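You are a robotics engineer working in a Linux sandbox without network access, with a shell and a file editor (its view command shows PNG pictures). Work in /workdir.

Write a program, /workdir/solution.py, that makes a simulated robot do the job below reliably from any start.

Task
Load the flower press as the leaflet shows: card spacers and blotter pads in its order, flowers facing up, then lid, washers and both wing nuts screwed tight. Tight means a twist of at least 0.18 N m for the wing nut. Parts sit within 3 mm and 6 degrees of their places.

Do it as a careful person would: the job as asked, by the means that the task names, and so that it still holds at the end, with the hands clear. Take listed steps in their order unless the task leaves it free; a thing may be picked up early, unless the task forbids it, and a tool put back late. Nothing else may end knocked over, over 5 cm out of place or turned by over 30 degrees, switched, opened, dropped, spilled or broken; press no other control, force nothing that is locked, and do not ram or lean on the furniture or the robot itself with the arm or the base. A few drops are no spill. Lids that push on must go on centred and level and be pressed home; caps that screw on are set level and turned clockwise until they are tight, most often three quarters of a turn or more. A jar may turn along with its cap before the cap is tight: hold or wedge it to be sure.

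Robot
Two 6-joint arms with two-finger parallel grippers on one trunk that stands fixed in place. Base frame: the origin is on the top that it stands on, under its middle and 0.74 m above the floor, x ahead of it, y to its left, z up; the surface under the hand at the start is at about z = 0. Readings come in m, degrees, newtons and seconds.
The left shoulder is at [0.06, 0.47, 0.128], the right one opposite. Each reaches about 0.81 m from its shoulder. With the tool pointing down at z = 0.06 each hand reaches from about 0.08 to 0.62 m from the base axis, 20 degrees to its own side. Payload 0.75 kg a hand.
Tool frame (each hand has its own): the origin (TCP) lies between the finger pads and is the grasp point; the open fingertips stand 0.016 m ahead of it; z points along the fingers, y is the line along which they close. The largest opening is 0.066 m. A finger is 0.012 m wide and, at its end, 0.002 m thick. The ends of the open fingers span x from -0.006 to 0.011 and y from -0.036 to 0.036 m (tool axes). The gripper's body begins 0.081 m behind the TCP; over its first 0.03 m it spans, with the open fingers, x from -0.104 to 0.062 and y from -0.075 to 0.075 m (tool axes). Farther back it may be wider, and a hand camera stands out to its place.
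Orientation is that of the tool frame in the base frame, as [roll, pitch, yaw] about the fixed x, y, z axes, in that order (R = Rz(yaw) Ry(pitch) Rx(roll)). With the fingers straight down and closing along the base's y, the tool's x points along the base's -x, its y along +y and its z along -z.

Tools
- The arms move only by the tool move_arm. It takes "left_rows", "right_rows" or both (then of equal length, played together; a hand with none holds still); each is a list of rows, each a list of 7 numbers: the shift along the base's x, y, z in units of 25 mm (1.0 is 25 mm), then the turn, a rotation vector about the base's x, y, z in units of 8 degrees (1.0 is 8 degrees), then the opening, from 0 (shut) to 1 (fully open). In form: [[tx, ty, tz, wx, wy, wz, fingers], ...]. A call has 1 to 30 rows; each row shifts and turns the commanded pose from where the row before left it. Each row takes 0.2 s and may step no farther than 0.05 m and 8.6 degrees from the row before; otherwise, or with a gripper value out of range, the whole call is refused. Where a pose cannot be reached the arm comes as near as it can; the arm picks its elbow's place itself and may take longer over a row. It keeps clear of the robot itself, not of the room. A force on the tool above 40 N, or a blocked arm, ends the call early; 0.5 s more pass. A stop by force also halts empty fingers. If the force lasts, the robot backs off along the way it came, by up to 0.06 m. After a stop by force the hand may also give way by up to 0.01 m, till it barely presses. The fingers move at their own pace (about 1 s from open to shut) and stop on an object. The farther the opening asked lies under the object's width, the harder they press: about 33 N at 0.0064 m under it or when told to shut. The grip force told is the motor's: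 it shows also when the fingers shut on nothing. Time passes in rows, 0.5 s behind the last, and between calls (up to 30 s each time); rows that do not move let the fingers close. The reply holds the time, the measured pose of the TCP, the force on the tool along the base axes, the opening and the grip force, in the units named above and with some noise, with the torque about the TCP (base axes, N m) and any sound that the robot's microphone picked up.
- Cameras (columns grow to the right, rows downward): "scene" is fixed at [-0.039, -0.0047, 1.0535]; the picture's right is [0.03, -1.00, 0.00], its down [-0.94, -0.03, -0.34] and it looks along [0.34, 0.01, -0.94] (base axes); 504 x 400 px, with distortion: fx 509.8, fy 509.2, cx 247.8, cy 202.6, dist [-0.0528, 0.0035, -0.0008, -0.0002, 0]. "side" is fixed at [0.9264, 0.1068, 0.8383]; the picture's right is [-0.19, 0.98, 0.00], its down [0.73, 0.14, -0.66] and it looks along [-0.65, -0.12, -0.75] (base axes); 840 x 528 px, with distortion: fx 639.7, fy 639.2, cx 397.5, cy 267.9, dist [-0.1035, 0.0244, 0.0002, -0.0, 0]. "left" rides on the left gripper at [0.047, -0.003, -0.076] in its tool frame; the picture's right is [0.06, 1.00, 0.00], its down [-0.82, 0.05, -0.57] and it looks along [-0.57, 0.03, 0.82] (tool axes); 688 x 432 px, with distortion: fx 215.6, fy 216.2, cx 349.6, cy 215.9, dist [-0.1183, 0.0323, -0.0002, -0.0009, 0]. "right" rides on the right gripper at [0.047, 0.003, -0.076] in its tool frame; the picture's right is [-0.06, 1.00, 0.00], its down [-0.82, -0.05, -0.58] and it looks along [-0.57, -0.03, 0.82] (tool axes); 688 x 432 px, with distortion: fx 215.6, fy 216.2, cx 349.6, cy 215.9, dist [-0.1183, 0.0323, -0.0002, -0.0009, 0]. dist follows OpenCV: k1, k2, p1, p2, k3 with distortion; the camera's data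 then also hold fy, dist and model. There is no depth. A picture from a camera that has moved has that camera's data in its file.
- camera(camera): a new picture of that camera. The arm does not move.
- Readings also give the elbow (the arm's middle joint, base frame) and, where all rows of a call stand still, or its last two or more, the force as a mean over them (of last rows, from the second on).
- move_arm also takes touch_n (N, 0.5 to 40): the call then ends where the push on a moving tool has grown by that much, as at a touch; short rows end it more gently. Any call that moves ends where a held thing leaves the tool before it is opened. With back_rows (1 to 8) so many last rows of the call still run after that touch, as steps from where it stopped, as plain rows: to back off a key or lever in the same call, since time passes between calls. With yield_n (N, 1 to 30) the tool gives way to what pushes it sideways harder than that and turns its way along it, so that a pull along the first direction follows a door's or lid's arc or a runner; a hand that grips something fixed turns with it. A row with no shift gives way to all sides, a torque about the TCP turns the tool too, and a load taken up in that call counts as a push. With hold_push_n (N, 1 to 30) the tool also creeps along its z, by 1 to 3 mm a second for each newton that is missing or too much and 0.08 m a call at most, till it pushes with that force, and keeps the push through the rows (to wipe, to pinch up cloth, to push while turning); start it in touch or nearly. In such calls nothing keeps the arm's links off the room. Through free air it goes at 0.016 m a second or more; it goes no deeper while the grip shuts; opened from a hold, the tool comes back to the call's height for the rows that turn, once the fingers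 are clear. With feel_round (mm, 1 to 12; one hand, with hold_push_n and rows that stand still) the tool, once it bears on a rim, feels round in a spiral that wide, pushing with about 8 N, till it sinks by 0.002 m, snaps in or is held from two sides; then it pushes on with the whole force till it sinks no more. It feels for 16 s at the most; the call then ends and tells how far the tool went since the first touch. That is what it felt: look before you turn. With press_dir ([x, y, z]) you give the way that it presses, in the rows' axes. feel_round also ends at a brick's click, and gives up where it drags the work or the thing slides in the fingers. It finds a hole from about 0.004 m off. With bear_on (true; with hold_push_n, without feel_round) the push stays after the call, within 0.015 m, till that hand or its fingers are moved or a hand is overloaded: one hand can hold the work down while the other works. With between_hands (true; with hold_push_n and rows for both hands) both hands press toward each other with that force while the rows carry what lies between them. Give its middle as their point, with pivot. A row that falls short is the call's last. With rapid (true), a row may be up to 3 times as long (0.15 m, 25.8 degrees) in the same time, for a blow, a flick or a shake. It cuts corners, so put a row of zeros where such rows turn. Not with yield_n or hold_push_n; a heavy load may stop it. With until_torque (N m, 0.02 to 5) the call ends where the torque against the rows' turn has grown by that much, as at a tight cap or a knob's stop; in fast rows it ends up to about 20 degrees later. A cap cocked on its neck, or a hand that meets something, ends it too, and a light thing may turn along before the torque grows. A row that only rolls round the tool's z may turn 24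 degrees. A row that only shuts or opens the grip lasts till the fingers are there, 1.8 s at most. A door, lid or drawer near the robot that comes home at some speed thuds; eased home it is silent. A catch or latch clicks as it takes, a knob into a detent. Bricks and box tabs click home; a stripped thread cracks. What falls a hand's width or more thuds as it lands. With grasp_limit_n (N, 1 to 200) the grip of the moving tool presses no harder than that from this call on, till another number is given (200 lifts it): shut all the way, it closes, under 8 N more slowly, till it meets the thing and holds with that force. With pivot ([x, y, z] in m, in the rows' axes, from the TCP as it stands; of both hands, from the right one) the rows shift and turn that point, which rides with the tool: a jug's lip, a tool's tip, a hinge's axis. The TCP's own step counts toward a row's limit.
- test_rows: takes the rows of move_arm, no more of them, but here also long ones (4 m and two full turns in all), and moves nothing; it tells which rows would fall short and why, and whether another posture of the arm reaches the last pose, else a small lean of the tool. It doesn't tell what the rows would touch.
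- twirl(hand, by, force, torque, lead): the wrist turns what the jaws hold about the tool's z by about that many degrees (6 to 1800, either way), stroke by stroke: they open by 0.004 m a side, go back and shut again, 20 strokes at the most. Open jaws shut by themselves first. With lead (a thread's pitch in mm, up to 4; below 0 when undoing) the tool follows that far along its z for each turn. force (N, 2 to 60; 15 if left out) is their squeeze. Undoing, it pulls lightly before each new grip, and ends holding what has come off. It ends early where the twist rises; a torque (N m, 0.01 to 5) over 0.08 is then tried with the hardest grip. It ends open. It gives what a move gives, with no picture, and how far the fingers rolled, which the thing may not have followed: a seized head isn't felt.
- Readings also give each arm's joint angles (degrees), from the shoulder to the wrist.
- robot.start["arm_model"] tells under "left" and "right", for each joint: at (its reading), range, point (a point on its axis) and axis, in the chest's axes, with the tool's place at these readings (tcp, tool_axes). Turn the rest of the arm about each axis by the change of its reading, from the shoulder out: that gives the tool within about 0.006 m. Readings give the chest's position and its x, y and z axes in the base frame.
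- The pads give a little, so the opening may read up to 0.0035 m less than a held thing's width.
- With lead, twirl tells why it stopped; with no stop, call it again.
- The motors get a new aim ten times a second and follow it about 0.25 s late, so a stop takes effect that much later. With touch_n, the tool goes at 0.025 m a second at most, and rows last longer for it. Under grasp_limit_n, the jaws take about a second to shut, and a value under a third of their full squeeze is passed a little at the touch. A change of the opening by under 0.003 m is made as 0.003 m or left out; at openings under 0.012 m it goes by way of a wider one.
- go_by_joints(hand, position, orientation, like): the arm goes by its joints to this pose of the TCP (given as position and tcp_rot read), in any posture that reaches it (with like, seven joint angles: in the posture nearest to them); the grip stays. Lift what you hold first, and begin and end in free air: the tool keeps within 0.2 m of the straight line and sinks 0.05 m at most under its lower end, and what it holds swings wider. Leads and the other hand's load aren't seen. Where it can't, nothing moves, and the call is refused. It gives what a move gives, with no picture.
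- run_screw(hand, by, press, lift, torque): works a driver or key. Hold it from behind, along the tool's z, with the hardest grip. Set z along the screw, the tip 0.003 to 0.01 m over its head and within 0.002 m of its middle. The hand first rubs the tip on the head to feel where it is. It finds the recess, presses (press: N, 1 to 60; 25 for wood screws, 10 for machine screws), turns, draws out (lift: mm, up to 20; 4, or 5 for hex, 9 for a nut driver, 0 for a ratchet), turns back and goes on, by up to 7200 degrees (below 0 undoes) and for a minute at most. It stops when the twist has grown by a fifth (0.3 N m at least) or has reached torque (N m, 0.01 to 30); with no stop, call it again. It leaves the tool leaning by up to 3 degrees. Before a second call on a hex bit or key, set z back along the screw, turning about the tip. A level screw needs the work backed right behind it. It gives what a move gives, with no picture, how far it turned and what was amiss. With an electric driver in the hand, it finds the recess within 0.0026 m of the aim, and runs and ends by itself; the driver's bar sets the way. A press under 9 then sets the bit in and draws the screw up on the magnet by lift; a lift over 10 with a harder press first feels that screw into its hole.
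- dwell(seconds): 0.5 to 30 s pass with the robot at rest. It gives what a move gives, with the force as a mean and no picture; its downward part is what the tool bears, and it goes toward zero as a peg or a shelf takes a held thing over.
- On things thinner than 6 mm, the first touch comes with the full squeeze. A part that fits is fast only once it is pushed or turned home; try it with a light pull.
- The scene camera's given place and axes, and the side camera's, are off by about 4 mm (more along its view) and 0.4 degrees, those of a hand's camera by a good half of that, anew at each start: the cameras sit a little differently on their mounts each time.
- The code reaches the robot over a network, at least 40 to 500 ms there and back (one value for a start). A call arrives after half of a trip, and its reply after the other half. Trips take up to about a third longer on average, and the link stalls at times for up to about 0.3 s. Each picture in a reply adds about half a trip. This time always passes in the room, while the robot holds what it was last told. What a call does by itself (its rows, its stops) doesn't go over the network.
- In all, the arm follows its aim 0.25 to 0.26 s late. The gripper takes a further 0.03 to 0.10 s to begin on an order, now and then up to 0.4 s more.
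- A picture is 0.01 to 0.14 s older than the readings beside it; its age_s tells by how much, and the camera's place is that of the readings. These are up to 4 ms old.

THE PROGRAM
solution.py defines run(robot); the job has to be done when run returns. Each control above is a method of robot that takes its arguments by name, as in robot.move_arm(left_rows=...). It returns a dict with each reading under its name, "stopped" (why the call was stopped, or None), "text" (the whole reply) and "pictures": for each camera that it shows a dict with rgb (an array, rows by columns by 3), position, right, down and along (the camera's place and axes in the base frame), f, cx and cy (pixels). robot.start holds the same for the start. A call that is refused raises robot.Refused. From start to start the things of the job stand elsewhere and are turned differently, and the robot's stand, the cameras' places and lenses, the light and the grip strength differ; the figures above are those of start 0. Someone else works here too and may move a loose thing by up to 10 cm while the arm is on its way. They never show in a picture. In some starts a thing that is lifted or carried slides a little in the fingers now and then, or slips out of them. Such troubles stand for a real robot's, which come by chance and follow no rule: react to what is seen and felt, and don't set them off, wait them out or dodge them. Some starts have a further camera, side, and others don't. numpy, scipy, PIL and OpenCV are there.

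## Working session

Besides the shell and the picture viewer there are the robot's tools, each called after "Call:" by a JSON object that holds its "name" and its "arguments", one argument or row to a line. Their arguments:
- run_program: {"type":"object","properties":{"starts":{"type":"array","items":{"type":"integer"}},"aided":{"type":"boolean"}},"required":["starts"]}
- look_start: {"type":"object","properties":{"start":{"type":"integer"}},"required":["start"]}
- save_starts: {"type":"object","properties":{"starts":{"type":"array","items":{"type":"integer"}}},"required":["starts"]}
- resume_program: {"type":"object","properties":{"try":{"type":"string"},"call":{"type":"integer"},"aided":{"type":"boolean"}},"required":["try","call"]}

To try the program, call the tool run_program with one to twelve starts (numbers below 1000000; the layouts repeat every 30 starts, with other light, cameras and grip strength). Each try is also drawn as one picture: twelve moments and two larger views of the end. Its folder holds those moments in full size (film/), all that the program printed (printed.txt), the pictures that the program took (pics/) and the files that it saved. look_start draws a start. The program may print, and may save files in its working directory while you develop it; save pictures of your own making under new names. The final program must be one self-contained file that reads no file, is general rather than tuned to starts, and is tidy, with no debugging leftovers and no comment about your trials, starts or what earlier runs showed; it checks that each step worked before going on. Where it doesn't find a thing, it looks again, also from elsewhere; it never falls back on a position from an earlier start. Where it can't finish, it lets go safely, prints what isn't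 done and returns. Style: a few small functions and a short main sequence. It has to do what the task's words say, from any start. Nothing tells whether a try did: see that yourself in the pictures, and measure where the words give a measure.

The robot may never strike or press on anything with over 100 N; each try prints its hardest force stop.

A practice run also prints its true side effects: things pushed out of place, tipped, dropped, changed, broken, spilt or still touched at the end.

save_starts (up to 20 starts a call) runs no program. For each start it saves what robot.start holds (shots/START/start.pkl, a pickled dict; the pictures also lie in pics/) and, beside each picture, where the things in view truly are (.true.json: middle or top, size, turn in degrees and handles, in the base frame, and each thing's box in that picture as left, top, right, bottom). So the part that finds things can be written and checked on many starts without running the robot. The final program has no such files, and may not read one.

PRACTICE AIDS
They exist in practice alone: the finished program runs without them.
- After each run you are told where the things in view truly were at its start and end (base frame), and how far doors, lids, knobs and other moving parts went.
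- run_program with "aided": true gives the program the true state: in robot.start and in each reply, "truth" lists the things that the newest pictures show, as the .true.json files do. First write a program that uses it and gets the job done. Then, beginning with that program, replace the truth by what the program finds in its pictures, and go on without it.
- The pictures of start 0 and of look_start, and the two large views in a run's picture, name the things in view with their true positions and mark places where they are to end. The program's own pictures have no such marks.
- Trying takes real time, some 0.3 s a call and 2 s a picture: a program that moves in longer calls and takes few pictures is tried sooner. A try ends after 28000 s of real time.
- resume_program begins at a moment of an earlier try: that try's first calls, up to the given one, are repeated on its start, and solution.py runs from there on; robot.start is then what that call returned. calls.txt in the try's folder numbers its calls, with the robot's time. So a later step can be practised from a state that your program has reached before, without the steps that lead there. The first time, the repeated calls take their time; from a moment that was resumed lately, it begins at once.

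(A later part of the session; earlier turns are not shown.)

Call:
{"name": "run_program", "arguments": {
  "starts": [302,303,307,309,311,314,315,316,317,321,325,327],
  "aided": true
}}

```text
start 302: the program ran to its end; ended at 1631 s after 901 calls; force stops 1, the hardest at 42 N; side effects: none; picture: runs/033_start302/film.png
truly, at the start (base frame, m): card spacer middle [0.342, 0.235, 0.022], turned -90.0 degrees; blotter pad middle [0.419, -0.345, 0.022], turned -90.0 degrees; card spacer middle [0.265, -0.345, 0.022], turned -90.0 degrees; blotter pad middle [0.265, 0.235, 0.022], turned -90.0 degrees; card spacer middle [0.496, 0.235, 0.022], turned -90.0 degrees; blotter pad middle [0.42, -0.055, 0.022], turned -90.0 degrees; card spacer middle [0.342, -0.345, 0.022], turned -90.0 degrees; blotter pad middle [0.419, 0.235, 0.022], turned -90.0 degrees; card spacer middle [0.496, -0.345, 0.022], turned -90.0 degrees; press lid middle [0.498, -0.055, 0.025], turned -90.0 degrees; nylon washer middle [0.41, 0.092, 0.022], turned -90.0 degrees; nylon washer middle [0.41, -0.202, 0.022], turned -90.0 degrees; wing nut middle [0.285, -0.086, 0.017], turned 96.0 degrees; wing nut middle [0.206, -0.405, 0.006], turned -121.0 degrees; press base middle [0.33, -0.055, 0.049], turned -90.0 degrees; flower press board middle [0.38, -0.055, 0.01], turned -90.0 degrees
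truly, at the end (base frame, m): card spacer middle [0.33, -0.054, 0.06], turned -90.0 degrees; blotter pad middle [0.33, -0.055, 0.032], turned -90.0 degrees; card spacer middle [0.329, -0.055, 0.028], turned -90.0 degrees; blotter pad middle [0.329, -0.053, 0.04], turned -91.0 degrees; card spacer middle [0.329, -0.056, 0.044], turned -90.0 degrees; blotter pad middle [0.33, -0.055, 0.048], turned -91.0 degrees; card spacer middle [0.33, -0.055, 0.036], turned -90.0 degrees; blotter pad middle [0.33, -0.056, 0.056], turned -90.0 degrees; card spacer middle [0.33, -0.054, 0.052], turned -91.0 degrees; press lid middle [0.331, -0.054, 0.067], turned -90.0 degrees; nylon washer middle [0.331, 0.015, 0.074], turned -88.0 degrees; nylon washer middle [0.329, -0.125, 0.074], turned -88.0 degrees; wing nut middle [0.331, 0.015, 0.085], turned 138.0 degrees; wing nut middle [0.329, -0.125, 0.085], turned -109.0 degrees; press base middle [0.33, -0.055, 0.049], turned -91.0 degrees; flower press board middle [0.38, -0.055, 0.01], turned -90.0 degrees
The left wing nut is tight at about 0.33 N m.
The right wing nut is tight at about 0.29 N m.
The press is loaded and screwed tight.

start 303: the program ran to its end; ended at 1193 s after 691 calls; force stops 0; side effects: none; picture: runs/033_start303/film.png
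truly, at the start (base frame, m): card spacer middle [0.342, 0.235, 0.022], turned -90.0 degrees; blotter pad middle [0.419, -0.345, 0.022], turned -90.0 degrees; card spacer middle [0.265, -0.345, 0.022], turned -90.0 degrees; blotter pad middle [0.265, 0.235, 0.022], turned -90.0 degrees; card spacer middle [0.496, 0.235, 0.022], turned -90.0 degrees; blotter pad middle [0.42, -0.055, 0.022], turned -90.0 degrees; card spacer middle [0.342, -0.345, 0.022], turned -90.0 degrees; blotter pad middle [0.419, 0.235, 0.022], turned -90.0 degrees; card spacer middle [0.496, -0.345, 0.022], turned -90.0 degrees; press lid middle [0.498, -0.055, 0.025], turned -90.0 degrees; nylon washer middle [0.41, 0.092, 0.022], turned -90.0 degrees; nylon washer middle [0.41, -0.202, 0.022], turned -90.0 degrees; wing nut middle [0.253, 0.055, 0.017], turned -61.0 degrees; wing nut middle [0.204, 0.055, 0.006], turned 87.0 degrees; press base middle [0.33, -0.055, 0.049], turned -90.0 degrees; flower press board middle [0.38, -0.055, 0.01], turned -90.0 degrees
truly, at the end (base frame, m): card spacer middle [0.33, -0.055, 0.06], turned -91.0 degrees; blotter pad middle [0.33, -0.054, 0.032], turned -91.0 degrees; card spacer middle [0.33, -0.055, 0.052], turned -90.0 degrees; blotter pad middle [0.33, -0.056, 0.04], turned -91.0 degrees; card spacer middle [0.331, -0.056, 0.044], turned -91.0 degrees; blotter pad middle [0.33, -0.053, 0.048], turned -90.0 degrees; card spacer middle [0.33, -0.053, 0.036], turned -91.0 degrees; blotter pad middle [0.329, -0.055, 0.056], turned -90.0 degrees; card spacer middle [0.329, -0.054, 0.028], turned -91.0 degrees; press lid middle [0.33, -0.055, 0.067], turned -91.0 degrees; nylon washer middle [0.33, 0.015, 0.074], turned -90.0 degrees; nylon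 washer middle [0.329, -0.125, 0.074], turned -89.0 degrees; wing nut middle [0.331, 0.016, 0.085], turned 127.0 degrees; wing nut middle [0.329, -0.124, 0.085], turned 54.0 degrees; press base middle [0.33, -0.054, 0.049], turned -91.0 degrees; flower press board middle [0.38, -0.055, 0.01], turned -90.0 degrees
The right wing nut is tight at about 0.31 N m.
The left wing nut is tight at about 0.27 N m.
The press is loaded and screwed tight.

start 307: the program ran to its end; ended at 1254 s after 703 calls; force stops 0; side effects: none; picture: runs/033_start307/film.png
truly, at the start (base frame, m): card spacer middle [0.342, 0.335, 0.022], turned -90.0 degrees; blotter pad middle [0.419, -0.245, 0.022], turned -90.0 degrees; card spacer middle [0.265, -0.245, 0.022], turned -90.0 degrees; blotter pad middle [0.265, 0.335, 0.022], turned -90.0 degrees; card spacer middle [0.496, 0.335, 0.022], turned -90.0 degrees; blotter pad middle [0.42, 0.045, 0.022], turned -90.0 degrees; card spacer middle [0.342, -0.245, 0.022], turned -90.0 degrees; blotter pad middle [0.419, 0.335, 0.022], turned -90.0 degrees; card spacer middle [0.496, -0.245, 0.022], turned -90.0 degrees; press lid middle [0.498, 0.045, 0.025], turned -90.0 degrees; nylon washer middle [0.41, 0.192, 0.022], turned -90.0 degrees; nylon washer middle [0.41, -0.102, 0.022], turned -90.0 degrees; wing nut middle [0.21, 0.293, 0.008], turned -5.0 degrees; wing nut middle [0.205, -0.21, 0.006], turned -76.0 degrees; press base middle [0.33, 0.045, 0.049], turned -90.0 degrees; flower press board middle [0.38, 0.045, 0.01], turned -90.0 degrees
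truly, at the end (base frame, m): card spacer middle [0.332, 0.043, 0.052], turned -91.0 degrees; blotter pad middle [0.331, 0.046, 0.032], turned -90.0 degrees; card spacer middle [0.33, 0.045, 0.028], turned -90.0 degrees; blotter pad middle [0.33, 0.046, 0.04], turned -90.0 degrees; card spacer middle [0.33, 0.044, 0.044], turned -91.0 degrees; blotter pad middle [0.332, 0.044, 0.048], turned -91.0 degrees; card spacer middle [0.331, 0.046, 0.036], turned -90.0 degrees; blotter pad middle [0.331, 0.045, 0.056], turned -91.0 degrees; card spacer middle [0.331, 0.045, 0.06], turned -91.0 degrees; press lid middle [0.331, 0.043, 0.067], turned -91.0 degrees; nylon washer middle [0.33, 0.115, 0.074], turned -90.0 degrees; nylon washer middle [0.329, -0.025, 0.074], turned -93.0 degrees; wing nut middle [0.331, 0.115, 0.085], turned 144.0 degrees; wing nut middle [0.329, -0.025, 0.085], turned 79.0 degrees; press base middle [0.33, 0.045, 0.049], turned -91.0 degrees; flower press board middle [0.38, 0.045, 0.01], turned -90.0 degrees
The right wing nut is tight at about 0.30 N m.
The left wing nut is tight at about 0.31 N m.
The press is loaded and screwed tight.

start 309: the program ran to its end; ended at 1461 s after 663 calls; force stops 0; side effects: none; picture: runs/033_start309/film.png
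truly, at the start (base frame, m): card spacer middle [0.342, 0.235, 0.022], turned -90.0 degrees; blotter pad middle [0.419, -0.345, 0.022], turned -90.0 degrees; card spacer middle [0.265, -0.345, 0.022], turned -90.0 degrees; blotter pad middle [0.265, 0.235, 0.022], turned -90.0 degrees; card spacer middle [0.496, 0.235, 0.022], turned -90.0 degrees; blotter pad middle [0.42, -0.055, 0.022], turned -90.0 degrees; card spacer middle [0.342, -0.345, 0.022], turned -90.0 degrees; blotter pad middle [0.419, 0.235, 0.022], turned -90.0 degrees; card spacer middle [0.496, -0.345, 0.022], turned -90.0 degrees; press lid middle [0.498, -0.055, 0.025], turned -90.0 degrees; nylon washer middle [0.41, 0.092, 0.022], turned -90.0 degrees; nylon washer middle [0.41, -0.202, 0.022], turned -90.0 degrees; wing nut middle [0.208, -0.121, 0.007], turned 145.0 degrees; wing nut middle [0.261, -0.156, 0.017], turned 140.0 degrees; press base middle [0.33, -0.055, 0.049], turned -90.0 degrees; flower press board middle [0.38, -0.055, 0.01], turned -90.0 degrees
truly, at the end (base frame, m): card spacer middle [0.331, -0.056, 0.044], turned -91.0 degrees; blotter pad middle [0.331, -0.053, 0.032], turned -90.0 degrees; card spacer middle [0.329, -0.054, 0.052], turned -91.0 degrees; blotter pad middle [0.331, -0.054, 0.04], turned -90.0 degrees; card spacer middle [0.329, -0.054, 0.06], turned -91.0 degrees; blotter pad middle [0.329, -0.055, 0.048], turned -90.0 degrees; card spacer middle [0.33, -0.054, 0.036], turned -91.0 degrees; blotter pad middle [0.329, -0.055, 0.056], turned -91.0 degrees; card spacer middle [0.33, -0.054, 0.028], turned -91.0 degrees; press lid middle [0.33, -0.053, 0.067], turned -91.0 degrees; nylon washer middle [0.331, 0.015, 0.074], turned -97.0 degrees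; nylon washer middle [0.33, -0.124, 0.074], turned -99.0 degrees; wing nut middle [0.331, 0.015, 0.085], turned 143.0 degrees; wing nut middle [0.329, -0.125, 0.085], turned -110.0 degrees; press base middle [0.33, -0.055, 0.049], turned -91.0 degrees; flower press board middle [0.38, -0.055, 0.01], turned -90.0 degrees
The left wing nut is tight at about 0.32 N m.
The right wing nut is tight at about 0.32 N m.
The press is loaded and screwed tight.

start 311: the program ran to its end; ended at 1114 s after 640 calls; force stops 0; side effects: none; picture: runs/033_start311/film.png
truly, at the start (base frame, m): card spacer middle [0.342, 0.285, 0.022], turned -90.0 degrees; blotter pad middle [0.419, -0.295, 0.022], turned -90.0 degrees; card spacer middle [0.265, -0.295, 0.022], turned -90.0 degrees; blotter pad middle [0.265, 0.285, 0.022], turned -90.0 degrees; card spacer middle [0.496, 0.285, 0.022], turned -90.0 degrees; blotter pad middle [0.42, -0.005, 0.022], turned -90.0 degrees; card spacer middle [0.342, -0.295, 0.022], turned -90.0 degrees; blotter pad middle [0.419, 0.285, 0.022], turned -90.0 degrees; card spacer middle [0.496, -0.295, 0.022], turned -90.0 degrees; press lid middle [0.498, -0.005, 0.025], turned -90.0 degrees; nylon washer middle [0.41, 0.142, 0.022], turned -90.0 degrees; nylon washer middle [0.41, -0.152, 0.022], turned -90.0 degrees; wing nut middle [0.184, -0.053, 0.006], turned 176.0 degrees; wing nut middle [0.176, 0.067, 0.006], turned 157.0 degrees; press base middle [0.33, -0.005, 0.049], turned -90.0 degrees; flower press board middle [0.38, -0.005, 0.01], turned -90.0 degrees
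truly, at the end (base frame, m): card spacer middle [0.33, -0.005, 0.06], turned -90.0 degrees; blotter pad middle [0.329, -0.003, 0.032], turned -90.0 degrees; card spacer middle [0.331, -0.003, 0.036], turned -90.0 degrees; blotter pad middle [0.33, -0.005, 0.04], turned -90.0 degrees; card spacer middle [0.33, -0.005, 0.044], turned -90.0 degrees; blotter pad middle [0.33, -0.003, 0.048], turned -90.0 degrees; card spacer middle [0.33, -0.003, 0.028], turned -90.0 degrees; blotter pad middle [0.331, -0.004, 0.056], turned -90.0 degrees; card spacer middle [0.329, -0.004, 0.052], turned -90.0 degrees; press lid middle [0.331, -0.003, 0.067], turned -91.0 degrees; nylon washer middle [0.331, 0.066, 0.074], turned -91.0 degrees; nylon washer middle [0.33, -0.074, 0.074], turned -92.0 degrees; wing nut middle [0.329, -0.075, 0.085], turned -109.0 degrees; wing nut middle [0.331, 0.065, 0.085], turned -45.0 degrees; press base middle [0.33, -0.005, 0.049], turned -91.0 degrees; flower press board middle [0.38, -0.005, 0.01], turned -90.0 degrees
The right wing nut is tight at about 0.28 N m.
The left wing nut is tight at about 0.29 N m.
The press is loaded and screwed tight.

start 314: the program ran to its end; ended at 1367 s after 693 calls; force stops 0; side effects: none; picture: runs/033_start314/film.png
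truly, at the start (base frame, m): card spacer middle [0.292, 0.335, 0.022], turned -90.0 degrees; blotter pad middle [0.369, -0.245, 0.022], turned -90.0 degrees; card spacer middle [0.215, -0.245, 0.022], turned -90.0 degrees; blotter pad middle [0.215, 0.335, 0.022], turned -90.0 degrees; card spacer middle [0.446, 0.335, 0.022], turned -90.0 degrees; blotter pad middle [0.37, 0.045, 0.022], turned -90.0 degrees; card spacer middle [0.292, -0.245, 0.022], turned -90.0 degrees; blotter pad middle [0.369, 0.335, 0.022], turned -90.0 degrees; card spacer middle [0.446, -0.245, 0.022], turned -90.0 degrees; press lid middle [0.448, 0.045, 0.025], turned -90.0 degrees; nylon washer middle [0.36, 0.192, 0.022], turned -90.0 degrees; nylon washer middle [0.36, -0.102, 0.022], turned -90.0 degrees; wing nut middle [0.217, -0.033, 0.017], turned -66.0 degrees; wing nut middle [0.278, 0.164, 0.017], turned 77.0 degrees; press base middle [0.28, 0.045, 0.049], turned -90.0 degrees; flower press board middle [0.33, 0.045, 0.01], turned -90.0 degrees
truly, at the end (base frame, m): card spacer middle [0.281, 0.045, 0.044], turned -90.0 degrees; blotter pad middle [0.279, 0.046, 0.032], turned -91.0 degrees; card spacer middle [0.28, 0.046, 0.06], turned -90.0 degrees; blotter pad middle [0.281, 0.045, 0.04], turned -90.0 degrees; card spacer middle [0.279, 0.045, 0.052], turned -90.0 degrees; blotter pad middle [0.279, 0.046, 0.048], turned -91.0 degrees; card spacer middle [0.281, 0.047, 0.036], turned -91.0 degrees; blotter pad middle [0.279, 0.045, 0.056], turned -90.0 degrees; card spacer middle [0.28, 0.046, 0.028], turned -91.0 degrees; press lid middle [0.281, 0.045, 0.067], turned -91.0 degrees; nylon washer middle [0.28, 0.115, 0.074], turned -92.0 degrees; nylon washer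 middle [0.28, -0.024, 0.074], turned -92.0 degrees; wing nut middle [0.279, -0.024, 0.085], turned -108.0 degrees; wing nut middle [0.281, 0.116, 0.085], turned -43.0 degrees; press base middle [0.28, 0.046, 0.049], turned -91.0 degrees; flower press board middle [0.33, 0.045, 0.01], turned -90.0 degrees
The right wing nut is tight at about 0.32 N m.
The left wing nut is tight at about 0.28 N m.
The press is loaded and screwed tight.

start 315: the program ran to its end; ended at 1506 s after 748 calls; force stops 0; side effects: none; picture: runs/033_start315/film.png
truly, at the start (base frame, m): card spacer middle [0.342, 0.235, 0.022], turned -90.0 degrees; blotter pad middle [0.419, -0.345, 0.022], turned -90.0 degrees; card spacer middle [0.265, -0.345, 0.022], turned -90.0 degrees; blotter pad middle [0.265, 0.235, 0.022], turned -90.0 degrees; card spacer middle [0.496, 0.235, 0.022], turned -90.0 degrees; blotter pad middle [0.42, -0.055, 0.022], turned -90.0 degrees; card spacer middle [0.342, -0.345, 0.022], turned -90.0 degrees; blotter pad middle [0.419, 0.235, 0.022], turned -90.0 degrees; card spacer middle [0.496, -0.345, 0.022], turned -90.0 degrees; press lid middle [0.498, -0.055, 0.025], turned -90.0 degrees; nylon washer middle [0.41, 0.092, 0.022], turned -90.0 degrees; nylon washer middle [0.41, -0.202, 0.022], turned -90.0 degrees; wing nut middle [0.219, -0.136, 0.01], turned 33.0 degrees; wing nut middle [0.172, 0.105, 0.006], turned 138.0 degrees; press base middle [0.33, -0.055, 0.049], turned -90.0 degrees; flower press board middle [0.38, -0.055, 0.01], turned -90.0 degrees
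truly, at the end (base frame, m): card spacer middle [0.331, -0.056, 0.06], turned -90.0 degrees; blotter pad middle [0.331, -0.054, 0.032], turned -91.0 degrees; card spacer middle [0.331, -0.055, 0.028], turned -91.0 degrees; blotter pad middle [0.329, -0.055, 0.04], turned -91.0 degrees; card spacer middle [0.329, -0.055, 0.044], turned -91.0 degrees; blotter pad middle [0.329, -0.053, 0.048], turned -90.0 degrees; card spacer middle [0.331, -0.054, 0.036], turned -91.0 degrees; blotter pad middle [0.33, -0.055, 0.056], turned -90.0 degrees; card spacer middle [0.331, -0.053, 0.052], turned -90.0 degrees; press lid middle [0.33, -0.056, 0.067], turned -90.0 degrees; nylon washer middle [0.331, 0.015, 0.074], turned -93.0 degrees; nylon washer middle [0.33, -0.124, 0.074], turned -90.0 degrees; wing nut middle [0.329, -0.125, 0.085], turned -126.0 degrees; wing nut middle [0.331, 0.015, 0.085], turned -59.0 degrees; press base middle [0.33, -0.055, 0.049], turned -91.0 degrees; flower press board middle [0.38, -0.055, 0.01], turned -90.0 degrees
The left wing nut is tight at about 0.42 N m.
The right wing nut is tight at about 0.34 N m.
The press is loaded and screwed tight.

start 316: the program ran to its end; ended at 1939 s after 1098 calls; force stops 0; side effects: none; picture: runs/033_start316/film.png
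truly, at the start (base frame, m): card spacer middle [0.292, 0.335, 0.022], turned -90.0 degrees; blotter pad middle [0.369, -0.245, 0.022], turned -90.0 degrees; card spacer middle [0.215, -0.245, 0.022], turned -90.0 degrees; blotter pad middle [0.215, 0.335, 0.022], turned -90.0 degrees; card spacer middle [0.446, 0.335, 0.022], turned -90.0 degrees; blotter pad middle [0.37, 0.045, 0.022], turned -90.0 degrees; card spacer middle [0.292, -0.245, 0.022], turned -90.0 degrees; blotter pad middle [0.369, 0.335, 0.022], turned -90.0 degrees; card spacer middle [0.446, -0.245, 0.022], turned -90.0 degrees; press lid middle [0.448, 0.045, 0.025], turned -90.0 degrees; nylon washer middle [0.36, 0.192, 0.022], turned -90.0 degrees; nylon washer middle [0.36, -0.102, 0.022], turned -90.0 degrees; wing nut middle [0.221, 0.174, 0.017], turned 119.0 degrees; wing nut middle [0.152, 0.1, 0.006], turned 2.0 degrees; press base middle [0.28, 0.045, 0.049], turned -90.0 degrees; flower press board middle [0.33, 0.045, 0.01], turned -90.0 degrees
truly, at the end (base frame, m): card spacer middle [0.281, 0.045, 0.052], turned -90.0 degrees; blotter pad middle [0.281, 0.047, 0.032], turned -90.0 degrees; card spacer middle [0.281, 0.047, 0.028], turned -90.0 degrees; blotter pad middle [0.281, 0.046, 0.04], turned -91.0 degrees; card spacer middle [0.281, 0.045, 0.044], turned -90.0 degrees; blotter pad middle [0.281, 0.045, 0.048], turned -90.0 degrees; card spacer middle [0.281, 0.046, 0.036], turned -91.0 degrees; blotter pad middle [0.28, 0.045, 0.056], turned -90.0 degrees; card spacer middle [0.28, 0.047, 0.06], turned -90.0 degrees; press lid middle [0.281, 0.046, 0.067], turned -90.0 degrees; nylon washer middle [0.28, 0.115, 0.074], turned -88.0 degrees; nylon washer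 middle [0.28, -0.024, 0.074], turned -80.0 degrees; wing nut middle [0.281, 0.116, 0.085], turned 139.0 degrees; wing nut middle [0.279, -0.024, 0.085], turned 83.0 degrees; press base middle [0.28, 0.046, 0.049], turned -91.0 degrees; flower press board middle [0.33, 0.045, 0.01], turned -90.0 degrees
The right wing nut is tight at about 0.29 N m.
The left wing nut is tight at about 0.30 N m.
The press is loaded and screwed tight.

start 317: the program ran to its end; ended at 1017 s after 647 calls; force stops 0; side effects: none; picture: runs/033_start317/film.png
truly, at the start (base frame, m): card spacer middle [0.292, 0.235, 0.022], turned -90.0 degrees; blotter pad middle [0.369, -0.345, 0.022], turned -90.0 degrees; card spacer middle [0.215, -0.345, 0.022], turned -90.0 degrees; blotter pad middle [0.215, 0.235, 0.022], turned -90.0 degrees; card spacer middle [0.446, 0.235, 0.022], turned -90.0 degrees; blotter pad middle [0.37, -0.055, 0.022], turned -90.0 degrees; card spacer middle [0.292, -0.345, 0.022], turned -90.0 degrees; blotter pad middle [0.369, 0.235, 0.022], turned -90.0 degrees; card spacer middle [0.446, -0.345, 0.022], turned -90.0 degrees; press lid middle [0.448, -0.055, 0.025], turned -90.0 degrees; nylon washer middle [0.36, 0.092, 0.022], turned -90.0 degrees; nylon washer middle [0.36, -0.202, 0.022], turned -90.0 degrees; wing nut middle [0.147, 0.051, 0.006], turned -172.0 degrees; wing nut middle [0.133, -0.228, 0.006], turned -138.0 degrees; press base middle [0.28, -0.055, 0.049], turned -90.0 degrees; flower press board middle [0.33, -0.055, 0.01], turned -90.0 degrees
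truly, at the end (base frame, m): card spacer middle [0.281, -0.054, 0.059], turned -90.0 degrees; blotter pad middle [0.282, -0.053, 0.032], turned -90.0 degrees; card spacer middle [0.282, -0.054, 0.051], turned -90.0 degrees; blotter pad middle [0.28, -0.054, 0.04], turned -90.0 degrees; card spacer middle [0.282, -0.054, 0.044], turned -90.0 degrees; blotter pad middle [0.282, -0.054, 0.047], turned -90.0 degrees; card spacer middle [0.281, -0.054, 0.036], turned -90.0 degrees; blotter pad middle [0.282, -0.054, 0.055], turned -90.0 degrees; card spacer middle [0.28, -0.054, 0.028], turned -90.0 degrees; press lid middle [0.28, -0.055, 0.066], turned -90.0 degrees; nylon washer middle [0.28, 0.016, 0.073], turned -84.0 degrees; nylon washer middle [0.28, -0.124, 0.073], turned -90.0 degrees; wing nut middle [0.155, 0.029, 0.006], turned -163.0 degrees; wing nut middle [0.171, -0.158, 0.015], turned -148.0 degrees; press base middle [0.281, -0.054, 0.049], turned -90.0 degrees; flower press board middle [0.33, -0.055, 0.01], turned -90.0 degrees
Not finished, as there is no room to grasp a wing nut. Not fitted or not tight: wing nut, wing nut.

start 321: the program ran to its end; ended at 1440 s after 735 calls; force stops 0; side effects: none; picture: runs/033_start321/film.png
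truly, at the start (base frame, m): card spacer middle [0.342, 0.285, 0.022], turned -90.0 degrees; blotter pad middle [0.419, -0.295, 0.022], turned -90.0 degrees; card spacer middle [0.265, -0.295, 0.022], turned -90.0 degrees; blotter pad middle [0.265, 0.285, 0.022], turned -90.0 degrees; card spacer middle [0.496, 0.285, 0.022], turned -90.0 degrees; blotter pad middle [0.42, -0.005, 0.022], turned -90.0 degrees; card spacer middle [0.342, -0.295, 0.022], turned -90.0 degrees; blotter pad middle [0.419, 0.285, 0.022], turned -90.0 degrees; card spacer middle [0.496, -0.295, 0.022], turned -90.0 degrees; press lid middle [0.498, -0.005, 0.025], turned -90.0 degrees; nylon washer middle [0.41, 0.142, 0.022], turned -90.0 degrees; nylon washer middle [0.41, -0.152, 0.022], turned -90.0 degrees; wing nut middle [0.218, 0.053, 0.009], turned 153.0 degrees; wing nut middle [0.29, 0.165, 0.017], turned 76.0 degrees; press base middle [0.33, -0.005, 0.049], turned -90.0 degrees; flower press board middle [0.38, -0.005, 0.01], turned -90.0 degrees
truly, at the end (base frame, m): card spacer middle [0.329, -0.006, 0.044], turned -90.0 degrees; blotter pad middle [0.331, -0.004, 0.032], turned -91.0 degrees; card spacer middle [0.33, -0.003, 0.052], turned -91.0 degrees; blotter pad middle [0.33, -0.004, 0.04], turned -91.0 degrees; card spacer middle [0.33, -0.005, 0.06], turned -90.0 degrees; blotter pad middle [0.33, -0.004, 0.048], turned -91.0 degrees; card spacer middle [0.329, -0.004, 0.036], turned -91.0 degrees; blotter pad middle [0.329, -0.005, 0.056], turned -90.0 degrees; card spacer middle [0.33, -0.004, 0.028], turned -91.0 degrees; press lid middle [0.33, -0.005, 0.067], turned -90.0 degrees; nylon washer middle [0.33, 0.065, 0.074], turned -90.0 degrees; nylon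 washer middle [0.329, -0.075, 0.074], turned -92.0 degrees; wing nut middle [0.329, -0.074, 0.085], turned 77.0 degrees; wing nut middle [0.331, 0.066, 0.085], turned 141.0 degrees; press base middle [0.33, -0.004, 0.049], turned -91.0 degrees; flower press board middle [0.38, -0.005, 0.01], turned -90.0 degrees
The right wing nut is tight at about 0.30 N m.
The left wing nut is tight at about 0.33 N m.
The press is loaded and screwed tight.

start 325: the program ran to its end; ended at 1327 s after 722 calls; force stops 0; side effects: none; picture: runs/033_start325/film.png
truly, at the start (base frame, m): card spacer middle [0.292, 0.335, 0.022], turned -90.0 degrees; blotter pad middle [0.369, -0.245, 0.022], turned -90.0 degrees; card spacer middle [0.215, -0.245, 0.022], turned -90.0 degrees; blotter pad middle [0.215, 0.335, 0.022], turned -90.0 degrees; card spacer middle [0.446, 0.335, 0.022], turned -90.0 degrees; blotter pad middle [0.37, 0.045, 0.022], turned -90.0 degrees; card spacer middle [0.292, -0.245, 0.022], turned -90.0 degrees; blotter pad middle [0.369, 0.335, 0.022], turned -90.0 degrees; card spacer middle [0.446, -0.245, 0.022], turned -90.0 degrees; press lid middle [0.448, 0.045, 0.025], turned -90.0 degrees; nylon washer middle [0.36, 0.192, 0.022], turned -90.0 degrees; nylon washer middle [0.36, -0.102, 0.022], turned -90.0 degrees; wing nut middle [0.219, 0.071, 0.017], turned 155.0 degrees; wing nut middle [0.161, -0.059, 0.008], turned 140.0 degrees; press base middle [0.28, 0.045, 0.049], turned -90.0 degrees; flower press board middle [0.33, 0.045, 0.01], turned -90.0 degrees
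truly, at the end (base frame, m): card spacer middle [0.279, 0.044, 0.052], turned -91.0 degrees; blotter pad middle [0.279, 0.046, 0.032], turned -91.0 degrees; card spacer middle [0.281, 0.045, 0.028], turned -91.0 degrees; blotter pad middle [0.279, 0.044, 0.04], turned -91.0 degrees; card spacer middle [0.279, 0.045, 0.044], turned -91.0 degrees; blotter pad middle [0.279, 0.046, 0.048], turned -91.0 degrees; card spacer middle [0.279, 0.045, 0.036], turned -91.0 degrees; blotter pad middle [0.28, 0.044, 0.056], turned -91.0 degrees; card spacer middle [0.279, 0.046, 0.06], turned -91.0 degrees; press lid middle [0.279, 0.045, 0.067], turned -90.0 degrees; nylon washer middle [0.28, 0.115, 0.074], turned -90.0 degrees; nylon washer middle [0.279, -0.024, 0.074], turned -92.0 degrees; wing nut middle [0.281, 0.115, 0.085], turned -68.0 degrees; wing nut middle [0.279, -0.025, 0.085], turned -96.0 degrees; press base middle [0.28, 0.045, 0.049], turned -91.0 degrees; flower press board middle [0.33, 0.045, 0.01], turned -90.0 degrees
The right wing nut is tight at about 0.37 N m.
The left wing nut is tight at about 0.34 N m.
The press is loaded and screwed tight.

start 327: the program ran to its end; ended at 1124 s after 683 calls; force stops 0; side effects: none; picture: runs/033_start327/film.png
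truly, at the start (base frame, m): card spacer middle [0.292, 0.285, 0.022], turned -90.0 degrees; blotter pad middle [0.369, -0.295, 0.022], turned -90.0 degrees; card spacer middle [0.215, -0.295, 0.022], turned -90.0 degrees; blotter pad middle [0.215, 0.285, 0.022], turned -90.0 degrees; card spacer middle [0.446, 0.285, 0.022], turned -90.0 degrees; blotter pad middle [0.37, -0.005, 0.022], turned -90.0 degrees; card spacer middle [0.292, -0.295, 0.022], turned -90.0 degrees; blotter pad middle [0.369, 0.285, 0.022], turned -90.0 degrees; card spacer middle [0.446, -0.295, 0.022], turned -90.0 degrees; press lid middle [0.448, -0.005, 0.025], turned -90.0 degrees; nylon washer middle [0.36, 0.142, 0.022], turned -90.0 degrees; nylon washer middle [0.36, -0.152, 0.022], turned -90.0 degrees; wing nut middle [0.15, 0.293, 0.006], turned 130.0 degrees; wing nut middle [0.152, -0.26, 0.006], turned 108.0 degrees; press base middle [0.28, -0.005, 0.049], turned -90.0 degrees; flower press board middle [0.33, -0.005, 0.01], turned -90.0 degrees
truly, at the end (base frame, m): card spacer middle [0.28, -0.003, 0.06], turned -90.0 degrees; blotter pad middle [0.281, -0.003, 0.032], turned -91.0 degrees; card spacer middle [0.279, -0.003, 0.028], turned -91.0 degrees; blotter pad middle [0.281, -0.005, 0.04], turned -91.0 degrees; card spacer middle [0.281, -0.004, 0.044], turned -91.0 degrees; blotter pad middle [0.28, -0.004, 0.048], turned -91.0 degrees; card spacer middle [0.28, -0.004, 0.036], turned -91.0 degrees; blotter pad middle [0.28, -0.005, 0.056], turned -90.0 degrees; card spacer middle [0.281, -0.004, 0.052], turned -91.0 degrees; press lid middle [0.279, -0.004, 0.067], turned -91.0 degrees; nylon washer middle [0.281, 0.066, 0.074], turned -89.0 degrees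; nylon washer middle [0.279, -0.074, 0.074], turned -90.0 degrees; wing nut middle [0.281, 0.066, 0.085], turned -46.0 degrees; wing nut middle [0.279, -0.074, 0.085], turned -104.0 degrees; press base middle [0.28, -0.004, 0.049], turned -91.0 degrees; flower press board middle [0.33, -0.005, 0.01], turned -90.0 degrees
The right wing nut is tight at about 0.31 N m.
The left wing nut is tight at about 0.33 N m.
The press is loaded and screwed tight.
```

```bash
cd /workdir; for d in runs/033_*; do echo "== $d $(grep -c SETBACK $d/log.txt)"; grep -E "SETBACK|SOUND" $d/log.txt | cut -d' ' -f3- | cut -c1-110 | uniq -c; done; grep -E "STOP.*force" runs/033_start302/log.txt | cut -c1-200
show(){ awk '/STEP nut_order/{c++} c>=1' runs/$1/log.txt | sed -e "s/\[(\[/(/; s/np.float64//g" | grep -v "nuts \[\|stroke" ; }; show 033_start317 | cut -c1-165 | head -42
```

```text
== runs/033_start302 3
      1 SETBACK stack_plate ('pink',) stopped in row 6 (right hand): the held thing left the tool
      1 SETBACK fasten_nut (-1,) stopped in row 1 (right hand): the force on the tool passed its limit at 42 N (the re
      1 SETBACK fasten_nut (-1,) the wing nut has slid in the fingers
== runs/033_start303 0
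== runs/033_start307 0
== runs/033_start309 0
== runs/033_start311 1
      1 SETBACK fasten_nut (-1,) the wing nut has slid in the fingers
== runs/033_start314 1
      1 SETBACK stack_plate ('card',) the card spacer is not where it should be
== runs/033_start315 4
      1 SETBACK stack_plate ('card',) the card spacer is not where it should be
      1 SETBACK fasten_nut (1,) the wing nut is not where it was
      2 SETBACK fasten_nut (-1,) the wing nut is not where it was
== runs/033_start316 4
      2 SETBACK fasten_nut (-1,) the wing nut has slid in the fingers
      1 SETBACK fasten_nut (-1,) the wing nut does not come upright
      1 SETBACK fasten_nut (-1,) the wing nut has slid in the fingers
== runs/033_start317 13
      1 SETBACK stack_plate ('card',) stopped in row 10 (left hand): the held thing left the tool
      4 SETBACK fasten_nut (1,) there is no room to grasp a wing nut
      1 SOUND thud
      1 SETBACK fasten_nut (1,) stopped in row 8 (right hand): the held thing left the tool
      2 SETBACK fasten_nut (1,) the wing nut cannot be made out
      5 SETBACK fasten_nut (1,) there is no room to grasp a wing nut
== runs/033_start321 0
== runs/033_start325 0
== runs/033_start327 0
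[727 1214] STOP move_arm stopped in row 1 (right hand): the force on the tool passed its limit at 42 N (the readings are from after the stop); the commanded pose is now the measured one
[422 620] STEP nut_order ()
[422 620] studs-base [-1.76 -1.01] 4 cal 1.896
[432 638] STEP fasten_nut (1,)
[432 638] studs-base [-1.76 -1.01] 4 cal 1.896
[439 649] nut [146.66  50.09   5.95] tilt 98.54 axis 97.31 roll -7.118 fit [0.9  0.82] (0.147, 0.051, 0.006], -172.0, 98), ([0.133, -0.228, 0.006], -138.0, 98)]
[442 656] nut [146.68  50.07   5.68] tilt 99.37 axis 97.56 roll -3.943 fit [0.88 0.81 0.89] (0.147, 0.051, 0.006], -172.0, 98), ([0.133, -0.228, 0.006], -138.0, 98)]
[445 662] nut [146.68  50.07   5.4 ] tilt 100.7 axis 97.58 roll -1.848 fit [0.88 0.81 0.89 0.91] (0.147, 0.051, 0.006], -172.0, 98), ([0.133, -0.228, 0.006], -138.0,
[445 662] grasp yaw 56.36 lean 30 opening 0.03794 shut 0.008 pad [1.96 3.87 9.15]
[449 671] gripped nut 0.0262 [-0.19  0.17  0.28  2.17 -0.43 -0.81] [-0.6  0.4  2.8]
[449 671] slide [  3.3  -24.78   0.     0.     0.     0.  ]
[450 673] slid 0.0259 [-1.   2.5  0.3]
[452 676] RESULT (0.155, 0.029, 0.006], -163.0, 98), ([0.133, -0.228, 0.006], -138.0, 98)]
[458 684] nut [154.95  28.34   6.  ] tilt 98.41 axis 109.9 roll 13.5 fit [0.85 0.88] (0.155, 0.029, 0.006], -163.0, 98), ([0.133, -0.228, 0.006], -138.0, 98)]
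[458 684] SETBACK fasten_nut (1,) there is no room to grasp a wing nut
[473 706] nut [154.74  28.12   5.51] tilt 99.71 axis 109.3 roll 10.79 fit [0.87 0.81] (0.155, 0.029, 0.006], -163.0, 98), ([0.133, -0.228, 0.006], -138.0, 98)]
[473 706] SETBACK fasten_nut (1,) there is no room to grasp a wing nut
[488 731] nut [154.88  28.3    5.73] tilt 98.83 axis 109.4 roll 13.11 fit [0.88 0.85] (0.155, 0.029, 0.006], -163.0, 98), ([0.133, -0.228, 0.006], -138.0, 98)]
[488 731] SETBACK fasten_nut (1,) there is no room to grasp a wing nut
[502 752] nut [154.98  28.82   5.69] tilt 98.47 axis 109.6 roll 13.32 fit [0.88 0.86] (0.155, 0.029, 0.006], -163.0, 98), ([0.133, -0.228, 0.006], -138.0, 98)]
[502 752] SETBACK fasten_nut (1,) there is no room to grasp a wing nut
[517 778] nut [ 132.1  -228.04    6.16] tilt 96.52 axis 130.7 roll -10.13 fit [0.89 0.88] (0.155, 0.029, 0.006], -163.0, 98), ([0.133, -0.228, 0.006], -138.0, 98)]
[520 786] nut [ 131.74 -228.07    6.35] tilt 95.62 axis 130.4 roll -6.407 fit [0.9  0.87 0.94] (0.155, 0.029, 0.006], -163.0, 98), ([0.133, -0.228, 0.006], -138.0, 9
[523 789] nut [ 131.7  -228.05    6.43] tilt 95.45 axis 130.7 roll -3.907 fit [0.91 0.87 0.94 0.93] (0.155, 0.029, 0.006], -163.0, 98), ([0.133, -0.228, 0.006], -138
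[523 789] grasp yaw -229 lean 2.552 opening 0.04268 shut 0.0255 pad [ 0.26 -3.99 11.17]
[527 795] gripped nut 0.0329 [ 0.46 -0.41  0.27 -0.18  1.01 -1.75] [-2.9 -2.7 12.2]
[530 799] in hand 0.948 [ -0.27  -0.04   0.01  -1.12   0.96 -26.59]
[530 799] holding [13.96  0.33  8.19] tilt 97.98 (0.155, 0.029, 0.006], -163.0, 98), ([0.131, -0.23, 0.115], -137.0, 98)]
[530 799] set down [279.21 -79.91  71.2 ] lean 76 nut 22.07 [  41.62   16.15  134.33  118.38   56.96 -154.21]
[531 803] STOP move_arm stopped in row 8 (right hand): the held thing left the tool; the commanded pose is now the measured one
[531 803] SOUND thud
[531 803] SETBACK fasten_nut (1,) stopped in row 8 (right hand): the held thing left the tool
[548 828] nut [ 169.92 -156.88   13.05] tilt 70.26 axis 11.88 roll -50 fit [0.91 0.4 ] (0.155, 0.029, 0.006], -163.0, 98), ([0.171, -0.158, 0.015], -148.0, 152)]
[548 828] SETBACK fasten_nut (1,) the wing nut cannot be made out
[562 846] nut [ 169.94 -156.88   13.09] tilt 69.93 axis 14.47 roll -50.35 fit [0.92 0.39] (0.155, 0.029, 0.006], -163.0, 98), ([0.171, -0.158, 0.015], -148.0, 152)]
[562 846] SETBACK fasten_nut (1,) the wing nut cannot be made out
[577 873] nut [155.05  28.19   6.21] tilt 99.26 axis 109.5 roll 14.03 fit [0.84 0.89] (0.155, 0.029, 0.006], -163.0, 98), ([0.171, -0.158, 0.015], -148.0, 152)]
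[577 873] SETBACK fasten_nut (1,) there is no room to grasp a wing nut
[591 898] nut [154.72  28.28   5.9 ] tilt 98.34 axis 108.8 roll 13.43 fit [0.85 0.8 ] (0.155, 0.029, 0.006], -163.0, 98), ([0.171, -0.158, 0.015], -148.0, 152)]
[591 898] SETBACK fasten_nut (1,) there is no room to grasp a wing nut
[606 927] nut [154.61  28.43   6.24] tilt 96.84 axis 109.7 roll 15.16 fit [0.85 0.85] (0.155, 0.029, 0.006], -163.0, 98), ([0.171, -0.158, 0.015], -148.0, 152)]
[606 927] SETBACK fasten_nut (1,) there is no room to grasp a wing nut
[621 960] nut [154.45  28.67   5.88] tilt 98.41 axis 108.7 roll 13.4 fit [0.86 0.86] (0.155, 0.029, 0.006], -163.0, 98), ([0.171, -0.158, 0.015], -148.0, 152)]
```

```bash
cd /workdir && show(){ awk '/STEP nut_order/{c++} c>=1' runs/$1/log.txt | sed -e "s/\[(\[/(/; s/np.float64//g" | grep -v "nuts \[\|stroke\|\] nut \[" ; }; for r in 302 311 316; do echo == $r; show 033_start$r | grep -B7 -A0 "SETBACK.*\(slid\|force\)" | cut -c1-150 | grep -v "grasp yaw\|gripped"; done; grep -n "def set_on_stud" -A42 src/g_washers.py | cut -d- -f2-;  grep -n "def check_hold" -A12 src/*.py | cut -d- -f3-
```

```text
== 302
[639 1140] slid 0.0147 [ 0.7  0.8 -0.7]
[641 1145] RESULT (0.331, 0.016, 0.085], 138.0, 0), ([0.183, -0.378, 0.006], 170.0, 98)]
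[725 1211] slide [ 0. 20.  0.  0.  0.  0.]
[726 1213] slid 0.0127 [ -1.9 -13.7  16.6]
[727 1214] STOP move_arm stopped in row 1 (right hand): the force on the tool passed its limit at 42 N (the readings are from after the stop); the com
[727 1214] SETBACK fasten_nut (-1,) stopped in row 1 (right hand): the force on the tool passed its limit at 42 N (the readings are from after the sto
--
[799 1357] peck [ 1.78 -0.74 -0.26] [-1.4 -1.8 11. ]
[800 1360] peck [-0.1   1.62  2.24] [0.4 0.2 6. ]
[802 1361] in hand 0.7741 [-0.84 -0.35 -0.01 -0.52  1.45 -0.34]
[802 1361] in hand, wider 0.8846 [ -2.34  -0.9   -0.21 -58.36 173.74  -4.62]
[802 1361] in hand, wider 0.8829 [ -2.33  -0.89   0.06 -59.89 186.03  -6.73]
[802 1361] in hand, wider 0.885 [ -2.31  -0.98  -0.23 -76.67 165.58   9.52]
[802 1361] set on [-2.25 -2.22 -2.57] 169.4
[802 1361] SETBACK fasten_nut (-1,) the wing nut has slid in the fingers
== 311
[430 645] peck [-1.5  -1.18 -0.14] [-0.1  0.6  7.7]
[431 647] peck [-1.02 -0.49  1.13] [-0.8 -0.1  7.2]
[433 648] in hand 0.7079 [-0.99 -0.59 -0.02 -0.72  1.68  6.93]
[433 648] in hand, wider 0.8798 [  -2.91   -1.54    0.25 -118.03  246.57   11.51]
[433 648] in hand, wider 0.8821 [  -2.97   -1.55   -0.03 -107.69  240.08    7.75]
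[433 648] in hand, wider 0.8816 [  -2.95   -1.58   -0.01 -116.42  236.93   16.24]
[433 648] set on [-1.73 -1.   -0.98] 163.5
[433 648] SETBACK fasten_nut (-1,) the wing nut has slid in the fingers
== 316
[529 795] peck [-1.25 -1.22  0.32] [0.3 1.9 7.6]
[530 798] peck [-0.39 -0.35  2.02] [-2.2 -0.7  6.4]
[532 799] in hand 0.7704 [-1.36 -1.   -0.01 -0.9   1.4  -4.21]
[532 799] in hand, wider 0.8968 [  -2.77   -1.86    0.23 -103.81  189.5   -12.89]
[532 799] in hand, wider 0.8999 [ -2.8   -1.86  -0.03 -95.98 180.66 -14.14]
[532 799] in hand, wider 0.8971 [ -2.79  -1.83   0.25 -94.22 197.05 -23.49]
[532 799] set on [-2.39 -1.5  -1.89] 167.4
[532 799] SETBACK fasten_nut (-1,) the wing nut has slid in the fingers
--
[576 885] peck [-1.16 -0.85  0.05] [-0.6  0.2  7.3]
[577 888] peck [-0.14  0.31  1.55] [-0.7 -0.7  5.4]
[579 889] in hand 0.772 [-0.84 -0.62 -0.01 -0.85  1.48 -9.2 ]
[579 889] in hand, wider 0.8991 [ -2.27  -1.43   0.17 -99.01 188.05 -13.93]
[579 889] in hand, wider 0.9011 [ -2.29  -1.43  -0.09 -92.27 178.41 -14.03]
[579 889] in hand, wider 0.9001 [  -2.25   -1.5    -0.08 -108.99  167.56    0.29]
[579 889] set on [-2.23 -1.65 -1.48] 167.4
[579 889] SETBACK fasten_nut (-1,) the wing nut has slid in the fingers
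--
[882 1426] peck [-1.6  -2.13 -0.19] [ 0.5  1.6 10.7]
[883 1429] peck [-0.76  0.24  1.48] [-1.  -1.1  5.7]
[885 1430] in hand 0.7923 [-0.9  -0.59 -0.01 -0.88  1.36  3.51]
[885 1430] in hand, wider 0.9113 [  -2.16   -1.47   -0.1  -100.06  160.6     0.45]
[885 1430] in hand, wider 0.909 [  -2.12   -1.46    0.16 -105.8   170.27   -0.52]
[885 1430] in hand, wider 0.9104 [  -2.11   -1.53   -0.09 -115.43  150.22   14.41]
[885 1430] set on [-1.37 -1.6  -1.68] 169
[885 1430] SETBACK fasten_nut (-1,) the wing nut has slid in the fingers
23:def set_on_stud(world, arm, side, attitude, depth):
    """Bring the held washer or nut down on a stud till it has sunk by depth; attitude() turns the tool."""
    held = arm.held

    def goal(rise):
        T = pose(rotation=attitude()[:3, :3])
        return shifted(T, world.stud(side) + rise * Z - carry(T @ held.frame(), held.bottom * Z))

    def error():
        return world.stud(side) - carry(held.pose(), held.bottom * Z)

    travel(arm, shifted(goal(0.015), -0.025 * unit(attitude()[:3, 0] * [1, 1, 0])))
    check_hold(world, arm)
    arm.go(goal(0.012), speed=0.05)
    check_hold(world, arm)
    hover, touch = goal(0.003), goal(-depth - 0.002)
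    for _ in range(5):
        arm.peck(hover)
        log("hover", error() * 1e3)
        if np.linalg.norm(error()[:2]) < 0.0007 and abs(error()[2] + 0.003) < 0.002:
            break
    arm.go(touch, speed=0.012, learn=0)
    for attempt in range(12):
        log("peck", error() * 1e3, arm.force)
        if error()[2] > depth - 0.0015 and np.linalg.norm(error()[:2]) < 0.0018:
            return
        offset = 0.0008 * (attempt > 1) * np.array([np.cos(2.4 * attempt), np.sin(2.4 * attempt), 0])
        arm.peck(shifted(touch, offset), rise=depth + 0.007, touching=True)
    raise Failed("the stud is not to be hit")


def press_home(arm, place):
    """Push a washer that hangs on its stud down with a fingertip on either side."""
    T = downward(place + (FINGERTIP + 0.001) * Z, 90 * arm.side) @ pose(-PAD_MIDDLE * X)
    arm.go(shifted(T, 0.022 * Z), opening=0.013, speed=0.08)
    arm.settle(shifted(T, 0.022 * Z))
    arm.go(T, speed=0.02, learn=0)
    let_go(arm, 0.04)


def stack_washer(world, side):
    """Put a washer on the stud at this side."""
    height = world.top() + THICKNESS["washer"]
src/e_plates.py:108:def check_hold(world, arm):
    """Measure the thing in the fingers; it has to be there."""
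    if arm.width < EMPTY or not world.look(arm).in_hand:
        raise Failed(f"the {arm.name} hand has lost its hold")


def flat_grasps(arm, part):
    """Tool poses on a plate or a washer, best first."""
    middle = carry(part.pose, [0, 0, 0.002 - part.thickness])
    if part.kind == "washer":
        depths, places, tilts = (0.005, 0.003, 0.0005), (0,), (15, 25, 35, 5)
        yaws = arm.side * np.array([90, 110, 45, 0, -45, -90])
    else:
```

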